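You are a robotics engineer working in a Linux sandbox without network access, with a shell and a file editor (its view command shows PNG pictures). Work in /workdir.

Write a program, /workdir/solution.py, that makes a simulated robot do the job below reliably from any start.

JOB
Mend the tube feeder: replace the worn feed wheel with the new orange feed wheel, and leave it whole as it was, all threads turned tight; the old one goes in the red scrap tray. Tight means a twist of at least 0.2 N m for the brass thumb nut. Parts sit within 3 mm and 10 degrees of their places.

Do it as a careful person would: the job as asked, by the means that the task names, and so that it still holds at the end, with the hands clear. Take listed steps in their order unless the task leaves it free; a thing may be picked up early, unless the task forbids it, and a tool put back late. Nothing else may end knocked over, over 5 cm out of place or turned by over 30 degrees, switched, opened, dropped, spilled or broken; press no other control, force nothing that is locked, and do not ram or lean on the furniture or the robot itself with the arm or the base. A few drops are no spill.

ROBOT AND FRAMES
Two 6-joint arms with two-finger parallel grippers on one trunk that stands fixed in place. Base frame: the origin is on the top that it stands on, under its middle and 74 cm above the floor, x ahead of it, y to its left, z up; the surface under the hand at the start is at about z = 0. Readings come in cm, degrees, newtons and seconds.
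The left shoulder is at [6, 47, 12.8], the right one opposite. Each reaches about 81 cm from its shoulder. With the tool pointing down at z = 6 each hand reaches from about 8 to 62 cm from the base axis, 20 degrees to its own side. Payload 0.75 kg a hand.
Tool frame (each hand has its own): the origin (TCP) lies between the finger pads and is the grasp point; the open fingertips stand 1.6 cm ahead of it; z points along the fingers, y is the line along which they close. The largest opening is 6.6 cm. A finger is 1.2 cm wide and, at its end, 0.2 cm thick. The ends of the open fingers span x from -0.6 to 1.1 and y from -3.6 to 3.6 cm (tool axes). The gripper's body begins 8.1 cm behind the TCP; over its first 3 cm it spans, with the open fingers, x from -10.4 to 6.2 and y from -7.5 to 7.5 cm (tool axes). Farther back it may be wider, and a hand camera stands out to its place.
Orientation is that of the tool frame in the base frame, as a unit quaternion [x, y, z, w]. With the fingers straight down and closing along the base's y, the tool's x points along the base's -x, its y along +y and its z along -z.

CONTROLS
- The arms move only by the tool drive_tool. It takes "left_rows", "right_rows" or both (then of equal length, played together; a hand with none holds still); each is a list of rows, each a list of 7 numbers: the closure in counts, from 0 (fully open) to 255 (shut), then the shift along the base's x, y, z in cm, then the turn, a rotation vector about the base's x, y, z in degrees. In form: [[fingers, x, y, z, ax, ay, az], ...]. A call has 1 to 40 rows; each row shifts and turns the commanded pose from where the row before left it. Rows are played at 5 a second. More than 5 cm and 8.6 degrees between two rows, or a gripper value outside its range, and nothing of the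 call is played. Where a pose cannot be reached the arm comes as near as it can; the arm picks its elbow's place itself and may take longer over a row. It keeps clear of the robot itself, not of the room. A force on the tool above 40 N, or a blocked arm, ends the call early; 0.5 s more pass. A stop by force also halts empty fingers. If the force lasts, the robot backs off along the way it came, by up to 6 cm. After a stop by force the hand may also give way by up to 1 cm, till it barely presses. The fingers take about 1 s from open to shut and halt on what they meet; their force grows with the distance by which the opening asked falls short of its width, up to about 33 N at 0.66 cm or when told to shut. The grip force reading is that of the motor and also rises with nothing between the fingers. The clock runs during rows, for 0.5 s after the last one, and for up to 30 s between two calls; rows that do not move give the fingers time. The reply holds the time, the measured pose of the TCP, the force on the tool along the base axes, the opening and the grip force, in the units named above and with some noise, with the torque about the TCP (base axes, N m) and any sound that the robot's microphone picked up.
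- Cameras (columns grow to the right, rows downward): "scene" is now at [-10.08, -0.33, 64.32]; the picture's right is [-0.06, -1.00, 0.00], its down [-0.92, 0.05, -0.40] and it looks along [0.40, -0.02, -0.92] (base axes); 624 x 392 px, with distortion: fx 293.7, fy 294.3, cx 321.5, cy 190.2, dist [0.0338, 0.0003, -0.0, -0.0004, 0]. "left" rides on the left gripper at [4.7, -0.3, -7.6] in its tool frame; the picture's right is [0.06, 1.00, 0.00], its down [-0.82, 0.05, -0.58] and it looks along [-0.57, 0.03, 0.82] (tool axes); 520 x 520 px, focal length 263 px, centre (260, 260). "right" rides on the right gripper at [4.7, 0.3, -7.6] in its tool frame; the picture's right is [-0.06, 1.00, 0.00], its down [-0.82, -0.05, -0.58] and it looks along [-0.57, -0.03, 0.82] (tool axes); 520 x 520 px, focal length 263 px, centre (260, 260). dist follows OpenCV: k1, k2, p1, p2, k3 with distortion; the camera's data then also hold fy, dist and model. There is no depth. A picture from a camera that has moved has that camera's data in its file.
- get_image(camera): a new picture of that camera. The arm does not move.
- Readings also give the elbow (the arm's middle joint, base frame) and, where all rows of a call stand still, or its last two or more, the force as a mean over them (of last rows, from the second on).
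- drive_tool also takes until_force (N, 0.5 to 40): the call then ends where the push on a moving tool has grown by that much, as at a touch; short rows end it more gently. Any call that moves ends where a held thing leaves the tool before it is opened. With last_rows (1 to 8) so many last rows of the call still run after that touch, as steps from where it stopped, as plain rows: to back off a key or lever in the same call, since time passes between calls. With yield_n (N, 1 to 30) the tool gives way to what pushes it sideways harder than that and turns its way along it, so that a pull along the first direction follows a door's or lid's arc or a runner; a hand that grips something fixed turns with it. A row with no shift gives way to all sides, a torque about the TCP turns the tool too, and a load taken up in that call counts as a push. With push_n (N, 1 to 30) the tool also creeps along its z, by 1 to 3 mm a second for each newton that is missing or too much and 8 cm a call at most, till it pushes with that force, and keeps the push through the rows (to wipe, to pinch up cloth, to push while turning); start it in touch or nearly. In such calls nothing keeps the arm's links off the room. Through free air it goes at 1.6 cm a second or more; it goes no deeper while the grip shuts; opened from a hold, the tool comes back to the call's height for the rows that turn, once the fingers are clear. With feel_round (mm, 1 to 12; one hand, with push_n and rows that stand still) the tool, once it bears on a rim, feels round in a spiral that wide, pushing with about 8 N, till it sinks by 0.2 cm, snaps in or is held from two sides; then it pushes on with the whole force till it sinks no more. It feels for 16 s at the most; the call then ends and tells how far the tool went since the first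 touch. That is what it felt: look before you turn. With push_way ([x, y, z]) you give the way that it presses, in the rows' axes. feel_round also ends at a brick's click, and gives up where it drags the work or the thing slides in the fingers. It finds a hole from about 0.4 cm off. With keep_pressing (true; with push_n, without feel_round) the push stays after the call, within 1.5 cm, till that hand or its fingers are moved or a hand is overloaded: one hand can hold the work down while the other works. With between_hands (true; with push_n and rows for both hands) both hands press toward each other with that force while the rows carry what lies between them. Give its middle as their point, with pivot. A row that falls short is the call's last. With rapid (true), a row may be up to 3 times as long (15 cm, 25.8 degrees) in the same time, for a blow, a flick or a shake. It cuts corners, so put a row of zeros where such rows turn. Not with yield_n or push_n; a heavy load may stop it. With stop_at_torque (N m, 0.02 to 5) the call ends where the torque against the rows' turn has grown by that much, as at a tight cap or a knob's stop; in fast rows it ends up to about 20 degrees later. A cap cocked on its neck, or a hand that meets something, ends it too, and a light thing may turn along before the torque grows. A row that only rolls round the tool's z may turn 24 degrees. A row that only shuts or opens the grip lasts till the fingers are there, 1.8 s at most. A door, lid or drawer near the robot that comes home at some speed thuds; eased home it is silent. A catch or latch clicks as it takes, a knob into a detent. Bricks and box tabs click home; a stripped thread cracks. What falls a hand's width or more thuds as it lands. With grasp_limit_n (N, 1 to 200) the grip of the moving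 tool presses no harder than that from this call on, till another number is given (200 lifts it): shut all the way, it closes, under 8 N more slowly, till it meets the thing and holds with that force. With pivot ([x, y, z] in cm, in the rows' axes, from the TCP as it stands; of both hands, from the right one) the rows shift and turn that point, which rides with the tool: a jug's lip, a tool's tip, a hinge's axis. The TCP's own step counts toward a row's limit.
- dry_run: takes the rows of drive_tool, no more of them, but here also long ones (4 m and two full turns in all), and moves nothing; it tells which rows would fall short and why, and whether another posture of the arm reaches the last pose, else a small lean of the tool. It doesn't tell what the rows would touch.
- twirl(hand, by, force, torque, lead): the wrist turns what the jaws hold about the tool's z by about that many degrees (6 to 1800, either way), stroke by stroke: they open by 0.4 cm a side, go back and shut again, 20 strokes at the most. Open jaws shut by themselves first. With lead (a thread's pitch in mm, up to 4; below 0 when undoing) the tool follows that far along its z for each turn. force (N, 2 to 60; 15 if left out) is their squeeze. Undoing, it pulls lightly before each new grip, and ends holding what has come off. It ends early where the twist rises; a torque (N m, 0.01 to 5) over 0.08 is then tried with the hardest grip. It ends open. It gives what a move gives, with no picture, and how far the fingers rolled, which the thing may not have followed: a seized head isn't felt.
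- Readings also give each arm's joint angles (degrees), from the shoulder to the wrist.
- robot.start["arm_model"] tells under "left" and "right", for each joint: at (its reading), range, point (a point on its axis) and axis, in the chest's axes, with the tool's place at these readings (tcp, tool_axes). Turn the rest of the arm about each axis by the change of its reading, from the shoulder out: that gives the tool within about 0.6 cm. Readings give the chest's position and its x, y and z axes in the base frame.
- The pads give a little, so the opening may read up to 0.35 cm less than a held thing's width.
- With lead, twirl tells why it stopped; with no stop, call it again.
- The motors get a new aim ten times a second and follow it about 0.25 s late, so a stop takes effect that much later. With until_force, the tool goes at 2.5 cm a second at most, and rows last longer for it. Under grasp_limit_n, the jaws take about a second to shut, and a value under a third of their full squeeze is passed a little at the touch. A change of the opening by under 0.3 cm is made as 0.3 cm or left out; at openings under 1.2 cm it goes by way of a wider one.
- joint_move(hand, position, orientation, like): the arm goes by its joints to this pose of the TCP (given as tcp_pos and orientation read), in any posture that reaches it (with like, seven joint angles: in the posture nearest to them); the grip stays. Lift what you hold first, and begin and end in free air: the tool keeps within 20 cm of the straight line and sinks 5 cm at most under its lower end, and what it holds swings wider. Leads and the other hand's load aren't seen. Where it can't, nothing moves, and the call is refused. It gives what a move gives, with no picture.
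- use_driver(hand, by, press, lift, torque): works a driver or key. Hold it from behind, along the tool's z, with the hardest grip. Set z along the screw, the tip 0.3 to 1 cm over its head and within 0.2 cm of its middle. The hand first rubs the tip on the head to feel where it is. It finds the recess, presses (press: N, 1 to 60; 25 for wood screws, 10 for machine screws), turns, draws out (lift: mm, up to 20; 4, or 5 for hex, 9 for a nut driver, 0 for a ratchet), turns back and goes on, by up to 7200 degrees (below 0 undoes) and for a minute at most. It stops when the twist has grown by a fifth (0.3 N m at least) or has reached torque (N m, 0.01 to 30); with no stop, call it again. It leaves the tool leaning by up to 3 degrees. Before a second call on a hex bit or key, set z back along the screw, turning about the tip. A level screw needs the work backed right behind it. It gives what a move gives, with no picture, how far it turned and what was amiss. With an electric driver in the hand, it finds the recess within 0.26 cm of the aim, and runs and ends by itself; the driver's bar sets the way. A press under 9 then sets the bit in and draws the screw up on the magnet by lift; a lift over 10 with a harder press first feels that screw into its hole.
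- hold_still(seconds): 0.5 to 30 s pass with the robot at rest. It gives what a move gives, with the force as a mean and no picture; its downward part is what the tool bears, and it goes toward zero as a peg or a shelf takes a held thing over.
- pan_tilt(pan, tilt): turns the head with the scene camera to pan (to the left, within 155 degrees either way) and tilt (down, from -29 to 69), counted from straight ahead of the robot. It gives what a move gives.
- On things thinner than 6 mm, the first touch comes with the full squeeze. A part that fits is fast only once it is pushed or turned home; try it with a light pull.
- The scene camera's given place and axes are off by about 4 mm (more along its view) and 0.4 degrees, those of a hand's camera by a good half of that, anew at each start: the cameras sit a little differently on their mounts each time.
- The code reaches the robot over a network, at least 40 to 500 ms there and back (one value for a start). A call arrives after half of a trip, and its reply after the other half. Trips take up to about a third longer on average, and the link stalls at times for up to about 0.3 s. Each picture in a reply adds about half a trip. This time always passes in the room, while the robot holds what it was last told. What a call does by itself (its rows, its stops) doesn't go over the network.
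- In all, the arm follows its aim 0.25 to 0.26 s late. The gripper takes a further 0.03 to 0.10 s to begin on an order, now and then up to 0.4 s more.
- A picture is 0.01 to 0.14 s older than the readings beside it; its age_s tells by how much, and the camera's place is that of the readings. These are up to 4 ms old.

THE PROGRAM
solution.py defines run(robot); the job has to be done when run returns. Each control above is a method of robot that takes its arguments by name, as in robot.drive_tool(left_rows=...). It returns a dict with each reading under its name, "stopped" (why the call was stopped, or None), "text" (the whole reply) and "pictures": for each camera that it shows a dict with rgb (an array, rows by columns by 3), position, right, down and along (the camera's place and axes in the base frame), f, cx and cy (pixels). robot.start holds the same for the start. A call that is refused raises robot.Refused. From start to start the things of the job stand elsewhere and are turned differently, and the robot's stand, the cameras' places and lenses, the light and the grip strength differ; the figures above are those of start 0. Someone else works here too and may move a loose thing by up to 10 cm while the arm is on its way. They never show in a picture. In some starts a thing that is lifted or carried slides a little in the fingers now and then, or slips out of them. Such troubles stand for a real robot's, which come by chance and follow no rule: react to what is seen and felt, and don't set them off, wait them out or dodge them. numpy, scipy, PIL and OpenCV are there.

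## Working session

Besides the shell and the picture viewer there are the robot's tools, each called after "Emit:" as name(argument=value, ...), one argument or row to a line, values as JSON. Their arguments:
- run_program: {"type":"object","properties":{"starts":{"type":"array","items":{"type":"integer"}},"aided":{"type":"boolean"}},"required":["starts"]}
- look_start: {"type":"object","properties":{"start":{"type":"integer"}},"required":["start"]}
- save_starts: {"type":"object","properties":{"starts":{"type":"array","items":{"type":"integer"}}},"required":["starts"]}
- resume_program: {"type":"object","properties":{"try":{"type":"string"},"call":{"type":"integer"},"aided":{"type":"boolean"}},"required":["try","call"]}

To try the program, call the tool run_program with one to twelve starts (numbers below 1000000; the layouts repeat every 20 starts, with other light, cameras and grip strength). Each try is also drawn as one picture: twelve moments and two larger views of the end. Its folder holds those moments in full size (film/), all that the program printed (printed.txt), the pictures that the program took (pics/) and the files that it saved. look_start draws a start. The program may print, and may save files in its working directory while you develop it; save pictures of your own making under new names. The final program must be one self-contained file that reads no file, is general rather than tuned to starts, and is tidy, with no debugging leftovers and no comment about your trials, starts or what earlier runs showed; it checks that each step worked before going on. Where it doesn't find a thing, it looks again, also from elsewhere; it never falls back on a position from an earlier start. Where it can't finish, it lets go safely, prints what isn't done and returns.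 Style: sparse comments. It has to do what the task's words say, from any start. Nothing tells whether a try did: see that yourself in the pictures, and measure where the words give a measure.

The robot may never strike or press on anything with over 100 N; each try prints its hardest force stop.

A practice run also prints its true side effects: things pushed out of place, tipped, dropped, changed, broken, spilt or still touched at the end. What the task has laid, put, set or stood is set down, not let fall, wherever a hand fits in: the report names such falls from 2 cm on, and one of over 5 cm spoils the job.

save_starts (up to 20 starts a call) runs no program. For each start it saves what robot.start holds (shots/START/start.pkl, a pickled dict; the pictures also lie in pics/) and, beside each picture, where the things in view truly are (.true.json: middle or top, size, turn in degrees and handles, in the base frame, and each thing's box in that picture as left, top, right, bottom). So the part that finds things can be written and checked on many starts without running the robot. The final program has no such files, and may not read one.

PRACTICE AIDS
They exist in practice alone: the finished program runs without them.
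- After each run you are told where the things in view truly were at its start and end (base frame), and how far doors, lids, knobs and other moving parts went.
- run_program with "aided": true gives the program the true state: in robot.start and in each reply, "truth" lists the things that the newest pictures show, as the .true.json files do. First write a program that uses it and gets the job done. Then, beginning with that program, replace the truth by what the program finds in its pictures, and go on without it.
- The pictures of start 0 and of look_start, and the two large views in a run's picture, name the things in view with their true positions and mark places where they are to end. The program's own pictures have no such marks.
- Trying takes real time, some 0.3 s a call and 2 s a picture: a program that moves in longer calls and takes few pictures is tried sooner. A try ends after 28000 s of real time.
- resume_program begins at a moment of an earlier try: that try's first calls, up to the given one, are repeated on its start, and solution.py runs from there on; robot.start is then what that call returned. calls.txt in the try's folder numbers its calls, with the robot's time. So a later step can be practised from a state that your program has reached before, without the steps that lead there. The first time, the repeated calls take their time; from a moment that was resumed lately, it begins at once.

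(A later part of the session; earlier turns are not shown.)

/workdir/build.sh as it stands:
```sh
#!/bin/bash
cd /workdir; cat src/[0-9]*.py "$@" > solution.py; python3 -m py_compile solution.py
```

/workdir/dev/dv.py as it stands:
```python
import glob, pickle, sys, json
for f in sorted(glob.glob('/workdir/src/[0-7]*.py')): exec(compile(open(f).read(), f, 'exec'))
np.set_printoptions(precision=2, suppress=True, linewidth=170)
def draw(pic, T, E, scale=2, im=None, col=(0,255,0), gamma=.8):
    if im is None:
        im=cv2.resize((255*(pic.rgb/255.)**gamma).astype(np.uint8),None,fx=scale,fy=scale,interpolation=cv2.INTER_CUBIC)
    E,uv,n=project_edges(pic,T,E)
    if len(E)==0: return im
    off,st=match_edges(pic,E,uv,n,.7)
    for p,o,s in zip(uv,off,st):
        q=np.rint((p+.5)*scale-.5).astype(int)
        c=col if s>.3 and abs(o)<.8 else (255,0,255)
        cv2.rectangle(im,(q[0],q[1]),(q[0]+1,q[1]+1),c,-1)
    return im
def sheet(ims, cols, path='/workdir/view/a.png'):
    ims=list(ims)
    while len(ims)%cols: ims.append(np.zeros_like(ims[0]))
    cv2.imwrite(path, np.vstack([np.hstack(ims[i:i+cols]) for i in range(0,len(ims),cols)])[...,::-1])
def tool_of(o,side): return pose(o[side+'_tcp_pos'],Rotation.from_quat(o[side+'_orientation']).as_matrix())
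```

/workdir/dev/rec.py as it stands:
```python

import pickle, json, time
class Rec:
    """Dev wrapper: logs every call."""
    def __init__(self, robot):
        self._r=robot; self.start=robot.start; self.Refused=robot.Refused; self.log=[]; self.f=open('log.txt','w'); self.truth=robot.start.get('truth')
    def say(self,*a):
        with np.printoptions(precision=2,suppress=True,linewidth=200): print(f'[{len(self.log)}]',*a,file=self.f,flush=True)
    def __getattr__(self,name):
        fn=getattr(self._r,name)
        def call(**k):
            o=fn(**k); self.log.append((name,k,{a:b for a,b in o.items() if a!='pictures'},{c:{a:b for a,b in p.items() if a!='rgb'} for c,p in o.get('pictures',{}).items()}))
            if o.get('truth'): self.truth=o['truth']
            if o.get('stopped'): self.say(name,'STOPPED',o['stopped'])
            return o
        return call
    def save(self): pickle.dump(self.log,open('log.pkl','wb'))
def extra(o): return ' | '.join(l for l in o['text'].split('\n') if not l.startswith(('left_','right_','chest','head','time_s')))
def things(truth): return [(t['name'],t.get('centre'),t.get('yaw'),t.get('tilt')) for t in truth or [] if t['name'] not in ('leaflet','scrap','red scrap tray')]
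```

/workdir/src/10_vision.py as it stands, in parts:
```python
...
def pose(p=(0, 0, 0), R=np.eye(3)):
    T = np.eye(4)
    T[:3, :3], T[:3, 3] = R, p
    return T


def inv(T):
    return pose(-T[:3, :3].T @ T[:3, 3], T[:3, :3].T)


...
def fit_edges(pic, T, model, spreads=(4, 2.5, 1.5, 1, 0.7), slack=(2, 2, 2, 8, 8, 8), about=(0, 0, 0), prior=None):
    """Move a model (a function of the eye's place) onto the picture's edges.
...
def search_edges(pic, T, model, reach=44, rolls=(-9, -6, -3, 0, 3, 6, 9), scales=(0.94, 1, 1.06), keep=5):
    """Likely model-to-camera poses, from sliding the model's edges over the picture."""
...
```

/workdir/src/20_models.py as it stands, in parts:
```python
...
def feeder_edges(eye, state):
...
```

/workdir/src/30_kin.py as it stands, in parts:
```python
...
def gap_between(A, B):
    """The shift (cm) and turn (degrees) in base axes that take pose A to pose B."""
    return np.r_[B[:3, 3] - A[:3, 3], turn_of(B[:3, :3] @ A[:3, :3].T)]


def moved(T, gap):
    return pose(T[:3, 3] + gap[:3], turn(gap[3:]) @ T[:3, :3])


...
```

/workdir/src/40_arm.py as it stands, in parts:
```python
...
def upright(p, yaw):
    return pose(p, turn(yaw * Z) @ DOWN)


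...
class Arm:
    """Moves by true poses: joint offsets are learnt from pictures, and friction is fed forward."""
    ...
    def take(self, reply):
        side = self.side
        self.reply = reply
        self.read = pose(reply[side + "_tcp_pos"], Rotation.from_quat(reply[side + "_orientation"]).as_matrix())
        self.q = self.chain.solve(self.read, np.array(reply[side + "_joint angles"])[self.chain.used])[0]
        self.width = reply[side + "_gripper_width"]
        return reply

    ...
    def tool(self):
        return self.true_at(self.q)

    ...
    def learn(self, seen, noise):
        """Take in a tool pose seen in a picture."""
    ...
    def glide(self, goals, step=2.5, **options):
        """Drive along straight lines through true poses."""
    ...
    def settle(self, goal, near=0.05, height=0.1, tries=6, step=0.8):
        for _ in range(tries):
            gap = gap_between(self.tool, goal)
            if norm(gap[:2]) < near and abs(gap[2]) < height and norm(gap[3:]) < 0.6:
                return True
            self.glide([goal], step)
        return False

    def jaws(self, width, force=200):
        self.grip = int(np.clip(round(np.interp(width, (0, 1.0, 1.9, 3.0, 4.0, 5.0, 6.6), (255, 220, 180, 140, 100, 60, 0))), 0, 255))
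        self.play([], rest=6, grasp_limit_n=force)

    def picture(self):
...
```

```bash
cd /workdir && cat > dev/all_scenes.py <<'E'
from dv import *
from PIL import Image
ims=[]
for s in range(20):
    im=np.array(Image.open(f'/workdir/shots/{s}/pics/000_scene.png'))[...,:3].copy(); cv2.putText(im,str(s),(5,25),0,.9,(255,255,0),2); ims.append(cv2.resize(im,None,fx=.75,fy=.75,interpolation=cv2.INTER_AREA))
sheet(ims,4)
E
cd dev && python3 all_scenes.py
```

```text
(no output)
```

View /workdir/view/a.png

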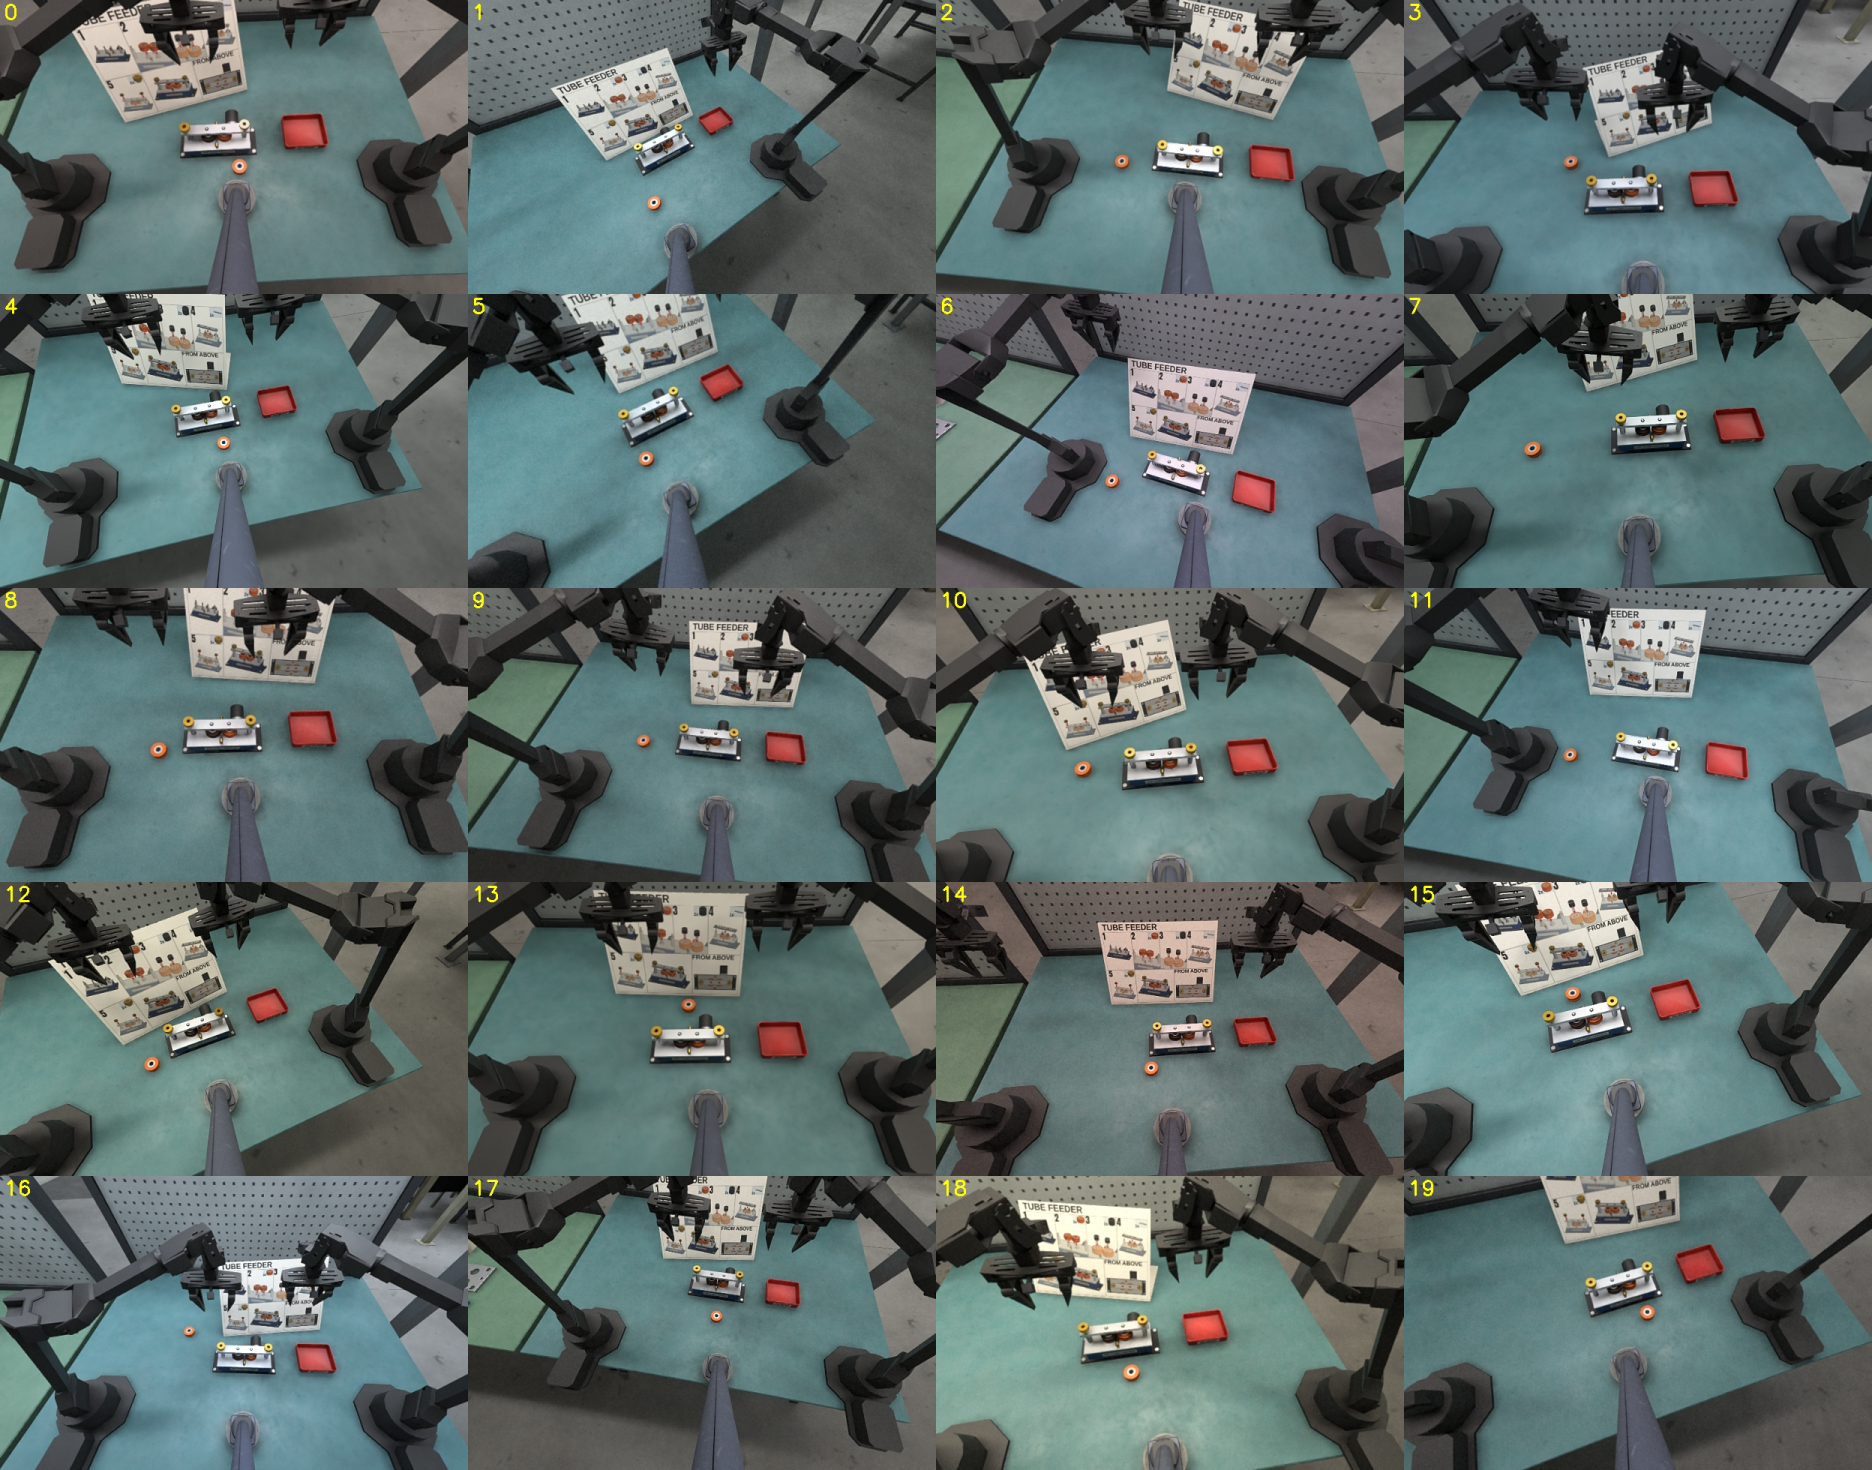

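```bash
cd /workdir && python3 - <<'E'
import json
for s in range(20):
    T=json.load(open(f'shots/{s}/pics/000_scene.true.json'))['things']
    b=[t for t in T if t['name']=='bearing bridge'][0]['centre']; w=[t for t in T if t['name']=='orange feed wheel' and t['centre'][2]<2][0]; l=[t for t in T if t['name']=='leaflet'][0]
    print(s,b[:2],'wheel',w['centre'][:2],'leaflet',l['centre'][:2],l['yaw'])
E
cat > dev/t_thr.py <<'E'

def run(robot):
    robot=Rec(robot)
    try: main(robot)
    finally: robot.save()
def main(robot):
    say=robot.say
    a=Arm(robot,'left')
    F=pose(np.array([t for t in robot.start['truth'] if t['name']=='bearing bridge'][0]['centre'])*[1,1,0])
    mode={(23,5):'curve',(18,5):'slip'}.get(tuple(int(round(v)) for v in F[:2,3]),'cycle'); say(mode)
    state={('nut',1),('nut',-1),'bridge','wheel','spacer'}
    def nut(): return [t[1:] for t in things(robot.truth) if 'nut' in t[0] and t[1][1]>F[1,3]]
    def track(a,wide=False):
        pic=a.picture(); T=inv(a.tool@a.mount)@F; m=lambda e:feeder_edges(e,state)
        T,sh,n=max([fit_edges(pic,S,m,about=(0,0,6)) for S in (search_edges(pic,T,m,keep=3) if wide else [T])],key=lambda x:x[2])
        seen=F@inv(T)@inv(a.mount); say('track',a.side,round(sh,2),int(n),gap_between(a.tool,seen),'at',seen[:3,3]-F[:3,3],nut())
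        a.learn(seen,(.04,.04,.04,.2,.2,.15)); return pic
    def go(a,p,yaw,fine=True):
        g=upright(F[:3,3]+p,yaw); a.glide([g])
        if fine: a.settle(g)
    def drive(rows,**k):
        o=a.take(robot.drive_tool(left_rows=rows,**k)); a.grip=rows[-1][0]
        say(o['time_s'],a.tool[:3,3]-F[:3,3],'yaw',round(a.yaw,1),'w',a.width,o['left_grip_force'],'F',o['left_force'],'T',o['left_torque'],extra(o).split('left joints allow')[0]); return o
    def roll(g,by,lift=0,step=23):
        n=int(abs(by)/step-1e-6)+1; ax=-a.read[:3,2]
        return [[g,0,0,lift/n,*(ax*by/n)]]*n
    def up(g,z,n=1): return [[g,0,0,z/n,0,0,0]]*n
    OPEN=104
    a.glide([upright((22,32,24),0)]); a.picture()
    go(a,(0,8,19),0,False); track(a,True); go(a,(0,8,15.5),0); track(a); a.jaws(3.9)
    go(a,(0,8,12.6),0); track(a); state.discard(('nut',1))
    if mode=='curve':
        drive(up(255,0))
        for i in range(10): drive(roll(255,2)+up(255,0,2))
        drive(roll(255,40)+up(255,0,2)); track(a)
        drive(roll(255,-30)+up(255,0,2))
        for i in range(30): drive(roll(255,-3)+up(255,0,2))
        drive(up(OPEN,0)); track(a); go(a,(0,8,17),0,False); track(a)
    elif mode=='slip':
        drive(roll(OPEN,-90)); drive(up(255,0)+roll(255,180)+up(255,0,2)); track(a)
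        drive(roll(255,-200),stop_at_torque=.08,grasp_limit_n=200); drive(up(255,0,3)); drive(up(OPEN,0)); track(a)
        drive(roll(OPEN,90-a.yaw))
        drive(up(255,0),grasp_limit_n=200);drive(roll(255,60)+up(255,0,2)); drive(up(OPEN,0))
        for f in (4,8,12,16,22):
            drive(roll(OPEN,90-a.yaw)); drive(up(255,0,3),grasp_limit_n=f); drive(roll(255,-80)+up(255,0,2))
            for i in range(3): drive(roll(255,-8,step=2)+up(255,0,2))
            drive(up(OPEN,0)); track(a)
    else:
        drive(roll(OPEN,-180-a.yaw)); z=12.55
        for i in range(14):
            a.settle(upright(F[:3,3]+(0,8,z),a.yaw),.15,.2); z0=a.tool[2,3]
            drive(up(255,0)+roll(255,270,.09)+up(255,.8,2)+up(255,0))
            if a.tool[2,3]-z0>.5: break
            z+=.094; drive(up(255,-.8,2)+up(OPEN,0)+roll(OPEN,-270))
        track(a); go(a,a.tool[:3,3]-F[:3,3]+2*Z,a.yaw,False); go(a,(0,8,15),90); track(a)
        go(a,(0,8,14),90); track(a)
        for i in range(4): a.glide([moved(a.tool,np.r_[0,0,-.3,0,0,0])],.3); drive(up(255,0,2))
        track(a)
        for i in range(6): drive(roll(255,-45,-.02)+up(255,0,2))
        track(a); drive(up(255,1.,2)+up(255,0,2)); track(a); drive(up(255,-1.,2)); z=13.2
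        for i in range(12):
            drive(up(OPEN,0)+roll(OPEN,90-a.yaw)); a.settle(upright(F[:3,3]+(0,8,z),a.yaw),.15,.2); z-=.094
            o=drive(up(255,0)+roll(255,-270,-.09),stop_at_torque=.1)
            if o['stopped']: break
        drive(up(255,0,3)); drive(up(OPEN,0)); track(a)
        go(a,a.tool[:3,3]-F[:3,3]+4*Z,a.yaw,False); track(a)
E
./build.sh dev/rec.py dev/t_thr.py
```

```text
0 [18.0, 5.0] wheel [9.6, -1.2] leaflet [41.6, 17.4] -75.0
1 [33.0, -10.0] wheel [16.0, 2.3] leaflet [53.5, -9.1] -88.0
2 [13.0, 0.0] wheel [10.1, 21.9] leaflet [46.8, -11.6] -103.0
3 [23.0, 5.0] wheel [36.3, 23.2] leaflet [55.1, -5.3] -69.0
4 [23.0, 5.0] wheel [12.6, 0.5] leaflet [49.8, 13.2] -106.0
5 [28.0, -5.0] wheel [16.9, 3.9] leaflet [54.8, -18.7] -91.0
6 [13.0, 10.0] wheel [3.7, 30.9] leaflet [34.9, 13.4] -84.0
7 [28.0, -5.0] wheel [26.3, 29.2] leaflet [63.2, -2.2] -73.0
8 [18.0, 5.0] wheel [14.3, 23.4] leaflet [49.0, -6.1] -95.0
9 [23.0, 5.0] wheel [22.0, 29.0] leaflet [52.8, -5.6] -86.0
10 [28.0, 0.0] wheel [30.8, 23.2] leaflet [54.6, 12.9] -71.0
11 [13.0, 5.0] wheel [7.7, 30.9] leaflet [47.0, 13.0] -82.0
12 [23.0, 0.0] wheel [18.5, 17.6] leaflet [42.9, 7.1] -79.0
13 [18.0, 5.0] wheel [32.9, 6.0] leaflet [47.2, 9.6] -92.0
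14 [28.0, -5.0] wheel [18.5, 5.9] leaflet [56.8, 0.8] -92.0
15 [23.0, 5.0] wheel [35.6, 7.9] leaflet [52.3, 4.2] -82.0
16 [23.0, 0.0] wheel [35.8, 23.8] leaflet [46.3, -10.7] -83.0
17 [33.0, 5.0] wheel [20.0, 3.2] leaflet [58.3, 12.7] -82.0
18 [33.0, 10.0] wheel [22.8, 7.0] leaflet [64.2, 17.4] -105.0
19 [23.0, -5.0] wheel [14.0, -10.1] leaflet [56.2, -13.0] -94.0
```

Emit:
run_program(
  starts=[9,8,10],
  aided=true,
)

```text
start 9: the program ran to its end; ended at 88 s after 58 calls; force stops 0; side effects: none; picture: runs/008_start9/film.png
truly, at the start (base frame, cm): orange feed wheel middle [22.0, 29.0, 1.0], turned -60.0 degrees; orange feed wheel middle [23.0, 2.7, 6.6], turned -90.0 degrees; bearing bridge middle [23.0, 5.0, 9.8], turned -90.0 degrees; brass thumb nut middle [23.0, 13.0, 11.3], turned -90.0 degrees; brass thumb nut middle [23.0, -3.0, 11.3], turned -90.0 degrees; worn feed wheel middle [23.0, 7.3, 6.6], turned -90.0 degrees; scrap top [25.0, -22.0, 0.4], turned -90.0 degrees; red scrap tray middle [25.0, -22.0, 1.5], turned -90.0 degrees; leaflet middle [52.8, -5.6, 13.3], turned -86.0 degrees
truly, at the end (base frame, cm): orange feed wheel middle [22.0, 29.0, 1.0], turned -60.0 degrees; orange feed wheel middle [23.0, 2.7, 6.6], turned -90.0 degrees; bearing bridge middle [23.0, 5.0, 9.8], turned -90.0 degrees; brass thumb nut middle [23.0, 13.0, 11.3], turned -113.0 degrees; brass thumb nut middle [23.0, -3.0, 11.3], turned -90.0 degrees; worn feed wheel middle [23.0, 7.3, 6.6], turned -90.0 degrees; scrap top [25.0, -22.0, 0.4], turned -90.0 degrees; red scrap tray middle [25.0, -22.0, 1.5], turned -90.0 degrees; leaflet middle [52.8, -5.6, 13.3], turned -86.0 degrees

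start 8: the program ran to its end; ended at 101 s after 67 calls; force stops 0; side effects: fd nut a is still touched; picture: runs/008_start8/film.png
truly, at the start (base frame, cm): orange feed wheel middle [14.3, 23.4, 1.0], turned -117.0 degrees; orange feed wheel middle [18.0, 2.7, 6.6], turned -90.0 degrees; bearing bridge middle [18.0, 5.0, 9.8], turned -90.0 degrees; brass thumb nut middle [18.0, 13.0, 11.3], turned -90.0 degrees; brass thumb nut middle [18.0, -3.0, 11.3], turned -90.0 degrees; worn feed wheel middle [18.0, 7.3, 6.6], turned -90.0 degrees; scrap top [20.0, -22.0, 0.4], turned -90.0 degrees; leaflet middle [49.0, -6.1, 13.3], turned -95.0 degrees; red scrap tray middle [20.0, -22.0, 1.5], turned -90.0 degrees
truly, at the end (base frame, cm): orange feed wheel middle [14.3, 23.4, 1.0], turned -117.0 degrees; orange feed wheel middle [18.0, 2.7, 6.6], turned -90.0 degrees; bearing bridge middle [18.0, 5.0, 9.8], turned -90.0 degrees; brass thumb nut middle [18.0, 13.0, 11.3], turned -111.0 degrees; brass thumb nut middle [18.0, -3.0, 11.3], turned -90.0 degrees; worn feed wheel middle [18.0, 7.3, 6.6], turned -90.0 degrees; scrap top [20.0, -22.0, 0.4], turned -90.0 degrees; leaflet middle [49.0, -6.1, 13.3], turned -95.0 degrees; red scrap tray middle [20.0, -22.0, 1.5], turned -90.0 degrees

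start 10: the program ran to its end; ended at 306 s after 180 calls; force stops 0; side effects: fd nut a on the floor; picture: runs/008_start10/film.png
truly, at the start (base frame, cm): orange feed wheel middle [30.8, 23.2, 1.0], turned 100.0 degrees; orange feed wheel middle [28.0, -2.3, 6.6], turned -90.0 degrees; bearing bridge middle [28.0, 0.0, 9.8], turned -90.0 degrees; brass thumb nut middle [28.0, 8.0, 11.3], turned -90.0 degrees; brass thumb nut middle [28.0, -8.0, 11.3], turned -90.0 degrees; worn feed wheel middle [28.0, 2.3, 6.6], turned -90.0 degrees; scrap top [30.0, -27.0, 0.4], turned -90.0 degrees; leaflet middle [54.6, 12.9, 13.3], turned -71.0 degrees; red scrap tray middle [30.0, -27.0, 1.5], turned -90.0 degrees
truly, at the end (base frame, cm): orange feed wheel middle [30.8, 23.2, 1.0], turned 100.0 degrees; orange feed wheel middle [28.0, -2.3, 6.6], turned -90.0 degrees; bearing bridge middle [28.0, 0.0, 9.8], turned -90.0 degrees; brass thumb nut middle [28.0, -8.0, 11.3], turned -90.0 degrees; worn feed wheel middle [28.0, 2.3, 6.6], turned -90.0 degrees; scrap top [30.0, -27.0, 0.4], turned -90.0 degrees; leaflet middle [54.6, 12.9, 13.3], turned -71.0 degrees; red scrap tray middle [30.0, -27.0, 1.5], turned -90.0 degrees
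```

```bash
cd /workdir; cut -c1-210 runs/008_start9/log.txt; echo; cut -c1-230 runs/008_start8/log.txt
```

```text
[0] curve
[4] track left 0.9 422 [ 0.77  0.13 -0.1   2.95 -2.86 -4.68] at [ 0.58  8.36 18.41] [([23.0, 13.0, 11.3], -90.0, 0)]
[7] track left 0.92 372 [-0.02  0.03 -0.03  0.16  0.04 -0.04] at [-0.04  8.   15.47] [([23.0, 13.0, 11.3], -90.0, 0)]
[10] track left 0.94 313 [-0.04  0.02  0.01  0.17  0.09  0.13] at [-0.05  8.06 12.59] [([23.0, 13.0, 11.3], -90.0, 0)]
[11] 16.6 [-0.08  8.01 12.51] yaw 0.5 w 2.7 33.0 F [-0.2, 0.0, 3.3] T [0.02, -0.1, -0.02] 
[12] 18.2 [-0.08  8.01 12.52] yaw 1.8 w 2.7 33.3 F [0.0, -2.2, 3.2] T [0.17, -0.08, -0.12] 
[13] 19.8 [-0.08  8.01 12.52] yaw 4.2 w 2.7 33.0 F [1.4, -2.3, 4.1] T [0.15, 0.16, -0.11] 
[14] 21.4 [-0.08  8.   12.52] yaw 6.1 w 2.7 32.8 F [0.8, -2.0, 3.5] T [0.2, -0.02, -0.11] 
[15] 22.9 [-0.08  8.   12.52] yaw 7.9 w 2.7 32.9 F [1.6, -2.7, 4.2] T [0.27, -0.01, -0.13] 
[16] 24.4 [-0.08  8.   12.52] yaw 10.1 w 2.7 32.7 F [-0.7, -0.2, -0.3] T [-0.13, -0.1, -0.09] 
[17] 25.9 [-0.09  7.99 12.52] yaw 11.9 w 2.7 33.3 F [0.5, -1.9, 6.4] T [0.16, -0.03, -0.13] 
[18] 27.4 [-0.08  7.99 12.53] yaw 13.9 w 2.7 33.5 F [-0.4, 0.7, 0.9] T [-0.11, -0.1, -0.09] 
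[19] 29.0 [-0.08  7.98 12.53] yaw 16.4 w 2.7 32.9 F [0.4, -1.8, 7.2] T [0.1, 0.15, -0.11] 
[20] 30.6 [-0.08  7.98 12.53] yaw 18.1 w 2.7 32.9 F [-0.3, 0.5, 0.5] T [-0.13, -0.11, -0.08] 
[21] 32.2 [-0.08  7.98 12.53] yaw 20.2 w 2.7 33.3 F [-1.8, 0.9, 1.1] T [-0.18, -0.12, -0.14] 
[22] 34.0 [-0.06  7.92 12.52] yaw 60.1 w 2.7 33.1 F [0.0, -2.0, 1.8] T [0.02, 0.17, -0.08] 
[23] track left 0.75 125 [ 0.01  0.02  0.03  0.17 -0.01 -0.01] at [-0.05  7.94 12.55] [([23.0, 13.0, 11.3], -30.0, 0)]
[24] 36.3 [-0.09  7.97 12.53] yaw 30.8 w 2.7 33.2 F [0.0, -2.3, 5.0] T [-0.14, -0.03, 0.09] 
[25] 37.8 [-0.1   7.97 12.53] yaw 27.9 w 2.7 33.2 F [0.8, -3.2, 3.2] T [-0.09, -0.06, 0.08] 
[26] 39.3 [-0.1   7.98 12.53] yaw 24.8 w 2.7 33.0 F [0.5, -2.5, 4.1] T [-0.1, 0.0, 0.1] 
[27] 40.9 [-0.1   7.98 12.53] yaw 21.9 w 2.7 33.3 F [0.9, -3.1, 3.1] T [-0.07, -0.04, 0.07] 
[28] 42.4 [-0.09  7.99 12.5 ] yaw 18.8 w 2.7 32.9 F [0.6, -2.7, 2.7] T [-0.09, -0.02, 0.09] 
[29] 44.1 [-0.09  7.99 12.5 ] yaw 16.2 w 2.7 33.0 F [1.0, -3.0, 5.8] T [0.02, 0.04, 0.11] 
[30] 45.6 [-0.1  8.  12.5] yaw 13.2 w 2.7 32.9 F [-1.0, -0.1, 4.1] T [-0.09, 0.04, 0.06] 
[31] 47.2 [-0.1   8.01 12.5 ] yaw 10.2 w 2.7 33.4 F [-0.9, -0.6, 1.6] T [-0.23, -0.04, 0.08] 
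[32] 48.7 [-0.1   8.01 12.5 ] yaw 7.1 w 2.7 33.1 F [-0.5, -1.1, 3.8] T [-0.16, 0.03, 0.09] 
[33] 50.3 [-0.1   8.02 12.5 ] yaw 4.0 w 2.7 33.0 F [-1.8, -0.4, 2.1] T [-0.27, -0.04, 0.15] 
[34] 51.8 [-0.1   8.02 12.5 ] yaw 1.1 w 2.7 32.8 F [-0.6, 0.1, 2.3] T [-0.29, -0.02, 0.1] 
[35] 53.4 [-0.1   8.03 12.49] yaw -1.8 w 2.7 33.0 F [-1.3, -0.9, 4.1] T [-0.17, 0.01, 0.15] 
[36] 55.0 [-0.1   8.04 12.5 ] yaw -4.5 w 2.7 32.8 F [-1.1, -0.9, 2.3] T [-0.28, -0.07, 0.18] 
[37] 56.5 [-0.1   8.04 12.49] yaw -7.7 w 2.7 32.7 F [-0.4, -0.6, 2.6] T [-0.23, -0.06, 0.2] 
[38] 58.0 [-0.08  8.05 12.53] yaw -10.7 w 2.7 33.1 F [-1.8, -1.5, 1.7] T [-0.23, 0.0, 0.23] 
[39] 59.6 [-0.07  8.05 12.53] yaw -13.5 w 2.7 32.8 F [-0.5, -0.5, 4.2] T [-0.14, -0.01, 0.25] 
[40] 61.1 [-0.08  8.06 12.52] yaw -16.5 w 2.7 33.0 F [-1.3, -1.5, 1.9] T [-0.07, -0.05, 0.31] 
[41] 62.7 [-0.07  8.06 12.53] yaw -19.5 w 2.7 33.2 F [-0.9, -0.5, 4.2] T [0.01, -0.01, 0.3] 
[42] 64.2 [-0.06  8.07 12.52] yaw -22.5 w 2.7 32.4 F [-0.7, -1.3, 3.2] T [0.09, 0.0, 0.31] 
[43] 65.7 [-0.06  8.07 12.51] yaw -25.6 w 2.68 33.2 F [-0.9, -1.4, 4.5] T [0.1, -0.03, 0.31] 
[44] 67.2 [-0.05  8.08 12.51] yaw -28.3 w 2.68 32.7 F [0.4, -1.3, 2.9] T [-0.03, 0.0, 0.35] 
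[45] 68.8 [-0.05  8.08 12.51] yaw -31.2 w 2.68 33.3 F [-1.2, -1.3, 2.7] T [-0.15, 0.03, 0.35] 
[46] 70.3 [-0.06  8.09 12.51] yaw -34.4 w 2.68 32.9 F [-1.3, 0.3, 1.2] T [-0.11, -0.03, 0.41] 
[47] 71.9 [-0.01  8.07 12.48] yaw -37.7 w 2.64 33.0 F [0.7, -1.6, 4.9] T [0.3, -0.08, 0.27] 
[48] 73.5 [-0.04  8.08 12.48] yaw -40.3 w 2.68 33.0 F [-0.7, 1.4, 1.7] T [-0.09, 0.04, 0.32] 
[49] 75.0 [-0.    8.06 12.48] yaw -43.5 w 2.68 32.8 F [-0.9, -0.1, 0.9] T [0.06, -0.23, 0.37] 
[50] 76.6 [-0.01  8.07 12.48] yaw -46.4 w 2.68 32.9 F [-0.2, -1.0, 2.5] T [-0.11, 0.06, 0.35] 
[51] 78.1 [-0.    8.07 12.48] yaw -49.4 w 2.68 33.0 F [-0.6, -1.8, 4.5] T [0.2, -0.08, 0.36] 
[52] 79.6 [-0.02  8.09 12.47] yaw -52.0 w 2.68 33.6 F [-2.8, 0.4, 2.0] T [0.05, -0.13, 0.37] 
[53] 81.2 [ 0.01  8.06 12.47] yaw -55.7 w 2.68 32.9 F [-0.2, -2.8, 4.5] T [0.12, -0.07, 0.27] 
[54] 82.8 [-0.    8.08 12.47] yaw -58.1 w 2.68 33.3 F [0.4, -2.1, 2.1] T [-0.03, 0.05, 0.36] 
[55] 84.2 [ 0.07  8.14 12.47] yaw -58.8 w 3.88 0.1 F [0.9, -0.9, 2.0] T [0.0, 0.03, 0.06] 
[56] track left 0.81 208 [-0.04 -0.06 -0.02 -0.2  -0.16  0.06] at [ 0.03  8.09 12.46] [([23.0, 13.0, 11.3], -113.0, 0)]
[58] track left 0.85 347 [ 0.04  0.03  0.01  0.03 -0.09 -0.13] at [-0.1   8.11 17.1 ] [([23.0, 13.0, 11.3], -113.0, 0)]

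[0] slip
[4] track left 0.85 437 [-0.74 -1.03 -0.04 -2.97 -0.4   0.22] at [-0.82  7.31 18.7 ] [([18.0, 13.0, 11.3], -90.0, 0)]
[7] track left 0.87 351 [-0.01  0.03 -0.05 -0.    0.09  0.01] at [ 0.03  8.03 15.42] [([18.0, 13.0, 11.3], -90.0, 0)]
[16] track left 0.93 310 [-0.02  0.01  0.01 -0.02 -0.03  0.04] at [ 0.01  7.94 12.73] [([18.0, 13.0, 11.3], -90.0, 0)]
[17] 20.4 [-0.37  8.19 12.72] yaw -89.7 w 3.9 0.1 F [-1.6, 2.8, -0.9] T [-0.03, -0.12, 0.02] 
[18] 23.9 [ 0.1   7.66 12.9 ] yaw 89.2 w 2.67 32.6 F [2.1, -3.0, 0.1] T [-0.16, -0.11, -0.15] 
[19] track left 0.78 96 [-0.1   0.06 -0.01 -0.24 -0.23  0.03] at [-0.    7.71 12.89] [([18.0, 13.0, 11.3], 88.0, 0)]
[20] drive_tool STOPPED stopped in row 9 (left hand): the torque grew by the amount asked; the commanded pose is now the measured one
[20] 28.2 [ 0.07  8.34 12.81] yaw -96.5 w 2.67 33.5 F [0.7, 0.8, 2.7] T [-0.13, -0.05, -0.22] 
[21] 29.5 [ 0.06  8.34 12.81] yaw -95.9 w 2.64 32.7 F [0.2, 1.7, 0.0] T [-0.13, 0.04, -0.13] 
[22] 30.6 [ 0.06  8.34 12.81] yaw -95.8 w 3.96 0.0 F [-0.3, 2.2, -0.2] T [-0.01, 0.01, -0.05] 
[23] track left 0.76 333 [-0.02 -0.11  0.04  0.16 -0.19  0.03] at [ 0.04  8.23 12.86] [([18.0, 13.0, 11.3], -96.0, 0)]
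[24] 33.5 [-0.19  8.35 12.82] yaw 89.3 w 3.96 0.0 F [-1.3, 5.4, -0.8] T [-0.11, -0.05, -0.05] 
[25] 34.8 [-0.03  8.35 12.82] yaw 89.9 w 2.7 33.1 F [-0.9, 3.3, -0.1] T [-0.13, -0.25, -0.06] 
[26] 35.6 [-0.14  8.34 12.82] yaw 106.1 w 2.7 32.5 F [-2.0, 2.0, -0.2] T [-0.12, 0.15, -0.12] left hand out of reach, approached as far as the arm can: row 1 (row 1: joint 6 at its end (1 is at the shoulder); short by 0.1 cm and 3
[27] 36.7 [-0.13  8.33 12.82] yaw 106.3 w 3.9 0.0 F [-0.6, 2.6, -0.6] T [0.01, 0.04, -0.04] 
[28] 37.6 [-0.12  8.33 12.83] yaw 91.1 w 3.9 0.0 F [-0.9, 2.5, 0.1] T [0.02, 0.0, 0.04] 
[29] 39.7 [ 0.    8.36 12.84] yaw 90.5 w 2.76 5.6 F [-2.0, 3.5, 0.0] T [-0.05, -0.15, 0.03] 
[30] 41.6 [ 1.45  8.35 12.81] yaw 12.5 w 2.88 4.3 F [7.4, -3.9, -4.4] T [0.11, -0.13, 0.24] 
[31] 43.5 [ 1.66  8.22 12.8 ] yaw 4.6 w 2.85 3.9 F [6.9, -1.5, -5.2] T [-0.17, -0.32, 0.24] 
[32] 45.4 [ 1.81  8.15 12.81] yaw -3.2 w 2.91 5.7 F [9.2, -6.6, -8.2] T [0.08, -0.19, 0.31] 
[33] 47.3 [ 1.98  8.03 12.77] yaw -10.6 w 2.94 5.6 F [10.8, -11.1, -8.2] T [0.13, -0.36, 0.39] 
[34] 48.4 [ 2.07  8.47 12.83] yaw -10.6 w 3.96 1.5 F [9.2, -2.0, -3.7] T [-0.14, -0.32, 0.31] 
[35] track left 0.79 166 [ 0.1   0.04 -0.03  0.09  0.06 -0.02] at [ 2.17  8.51 12.8 ] [([18.0, 13.0, 11.3], -98.0, 0)]
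[36] 50.3 [ 0.42  8.17 12.47] yaw 86.7 w 3.93 0.1 F [3.4, -5.1, 0.4] T [0.05, 0.05, -0.02] 
[37] 52.6 [ 0.09  8.12 12.47] yaw 87.1 w 2.76 8.2 F [1.2, -4.9, -0.7] T [0.09, 0.08, 0.01] 
[38] 54.5 [ 0.78  7.98 12.73] yaw 7.9 w 2.82 5.6 F [2.6, -4.2, -4.8] T [-0.24, -0.26, 0.14] 
[39] 56.4 [ 0.67  7.89 12.83] yaw 0.4 w 2.82 5.5 F [1.8, -3.5, -3.5] T [-0.24, -0.15, 0.13] 
[40] 58.3 [ 0.51  7.84 12.82] yaw -7.8 w 2.82 5.8 F [3.4, -6.8, -1.5] T [-0.21, -0.06, 0.18] 
[41] 60.2 [ 0.32  7.82 12.85] yaw -16.3 w 2.82 5.6 F [1.3, -6.7, -0.7] T [-0.23, -0.04, 0.11] 
[42] 61.3 [ 0.24  8.11 12.88] yaw -16.7 w 3.9 0.1 F [0.4, -2.5, 0.9] T [-0.08, -0.02, 0.11] 
[43] track left 0.82 246 [ 0.    0.   -0.02 -0.02  0.16  0.04] at [ 0.24  8.11 12.86] [([18.0, 13.0, 11.3], -101.0, 0)]
[44] 63.3 [ 0.26  8.49 12.73] yaw 89.6 w 3.9 0.0 F [-1.3, 4.2, -1.5] T [-0.09, -0.01, -0.04] 
[45] 65.4 [ 0.11  8.44 12.72] yaw 89.9 w 2.76 9.7 F [-2.0, 4.9, -0.5] T [-0.12, -0.06, -0.1] 
[46] 67.8 [ 1.4   8.14 12.64] yaw 11.6 w 2.7 9.6 F [6.0, -5.6, -0.6] T [-0.04, -0.24, 0.2] 
[47] 69.8 [ 1.6   7.97 12.63] yaw 3.5 w 2.55 9.5 F [7.6, -7.7, -2.5] T [-0.15, -0.36, 0.26] 
[48] 71.7 [ 1.77  7.77 12.57] yaw -4.2 w 2.4 10.2 F [10.7, -12.5, -4.1] T [0.06, -0.31, 0.3] 
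[49] 73.5 [ 1.89  7.62 12.57] yaw -12.0 w 2.28 9.0 F [12.2, -19.2, -10.1] T [0.15, -0.25, 0.35] 
[50] 74.6 [ 2.06  8.31 12.66] yaw -11.9 w 3.87 0.3 F [10.8, -7.5, 0.3] T [-0.19, -0.17, 0.24] 
[51] track left 0.8 152 [-0.01  0.01 -0.    0.06  0.04  0.06] at [ 2.05  8.31 12.66] [([18.0, 13.0, 11.3], -107.0, 0)]
[52] 76.6 [ 0.36  8.18 12.48] yaw 87.6 w 3.87 0.0 F [2.0, -2.3, -0.1] T [-0.08, 0.01, -0.04] 
[53] 78.5 [ 0.12  8.16 12.47] yaw 87.8 w 2.73 15.1 F [0.4, -5.0, -0.3] T [0.04, 0.0, 0.04] 
[54] 80.5 [ 0.95  8.   12.63] yaw 9.0 w 2.79 14.9 F [3.0, -2.6, 0.0] T [-0.37, -0.3, 0.26] 
[55] 82.5 [ 0.89  7.89 12.67] yaw 1.1 w 2.79 14.6 F [3.2, -4.8, -6.1] T [-0.39, -0.26, 0.27] 
[56] 84.3 [ 0.74  7.79 12.74] yaw -7.2 w 2.79 14.3 F [3.4, -4.7, -6.3] T [-0.38, -0.26, 0.19] 
[57] 86.2 [ 0.55  7.74 12.75] yaw -15.5 w 2.79 13.8 F [2.5, -7.1, -2.2] T [-0.33, -0.08, 0.26] 
[58] 87.3 [ 0.35  8.18 12.81] yaw -16.0 w 3.9 0.0 F [0.5, -1.6, -0.2] T [-0.06, -0.12, 0.05] 
[59] track left 0.84 238 [ 0.01 -0.   -0.03  0.06  0.03 -0.03] at [ 0.36  8.18 12.78] [([18.0, 13.0, 11.3], -108.0, 0)]
[60] 89.3 [ 0.29  8.5  12.79] yaw 89.8 w 3.9 0.1 F [-0.7, 3.6, 0.0] T [0.02, 0.07, -0.06] 
[61] 91.0 [ 0.15  8.43 12.79] yaw 90.0 w 2.76 19.2 F [-2.5, 5.1, -0.2] T [-0.12, -0.27, 0.0] 
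[62] drive_tool STOPPED stopped in row 5 (left hand): the held thing left the tool; the commanded pose is now the measured one
[62] 93.0 [ 2.41  8.38 12.58] yaw 12.8 w 0.87 5.9 F [3.3, -1.9, 0.3] T [-0.12, 0.16, 0.01] 
[63] 94.9 [ 2.51  8.42 12.57] yaw 5.3 w 0.0 6.8 F [3.1, -1.9, -0.3] T [0.12, -0.06, 0.08] 
[64] 96.8 [ 2.55  8.37 12.59] yaw -2.7 w 0.0 6.9 F [1.7, 1.3, -2.9] T [-0.08, -0.12, 0.13] 
[65] 98.7 [ 2.6   8.36 12.62] yaw -10.4 w 0.0 7.5 F [2.0, 1.2, -2.1] T [-0.08, -0.04, 0.13] 
[66] 100.2 [ 2.48  8.56 12.66] yaw -10.8 w 3.9 0.2 F [1.1, 1.9, 0.0] T [0.06, -0.02, -0.03] 
[67] track left 0.81 172 [-0.    0.05  0.03 -0.02  0.06  0.03] at [ 2.48  8.61 12.68] [([18.0, 13.0, 11.3], -111.0, 0)]
```

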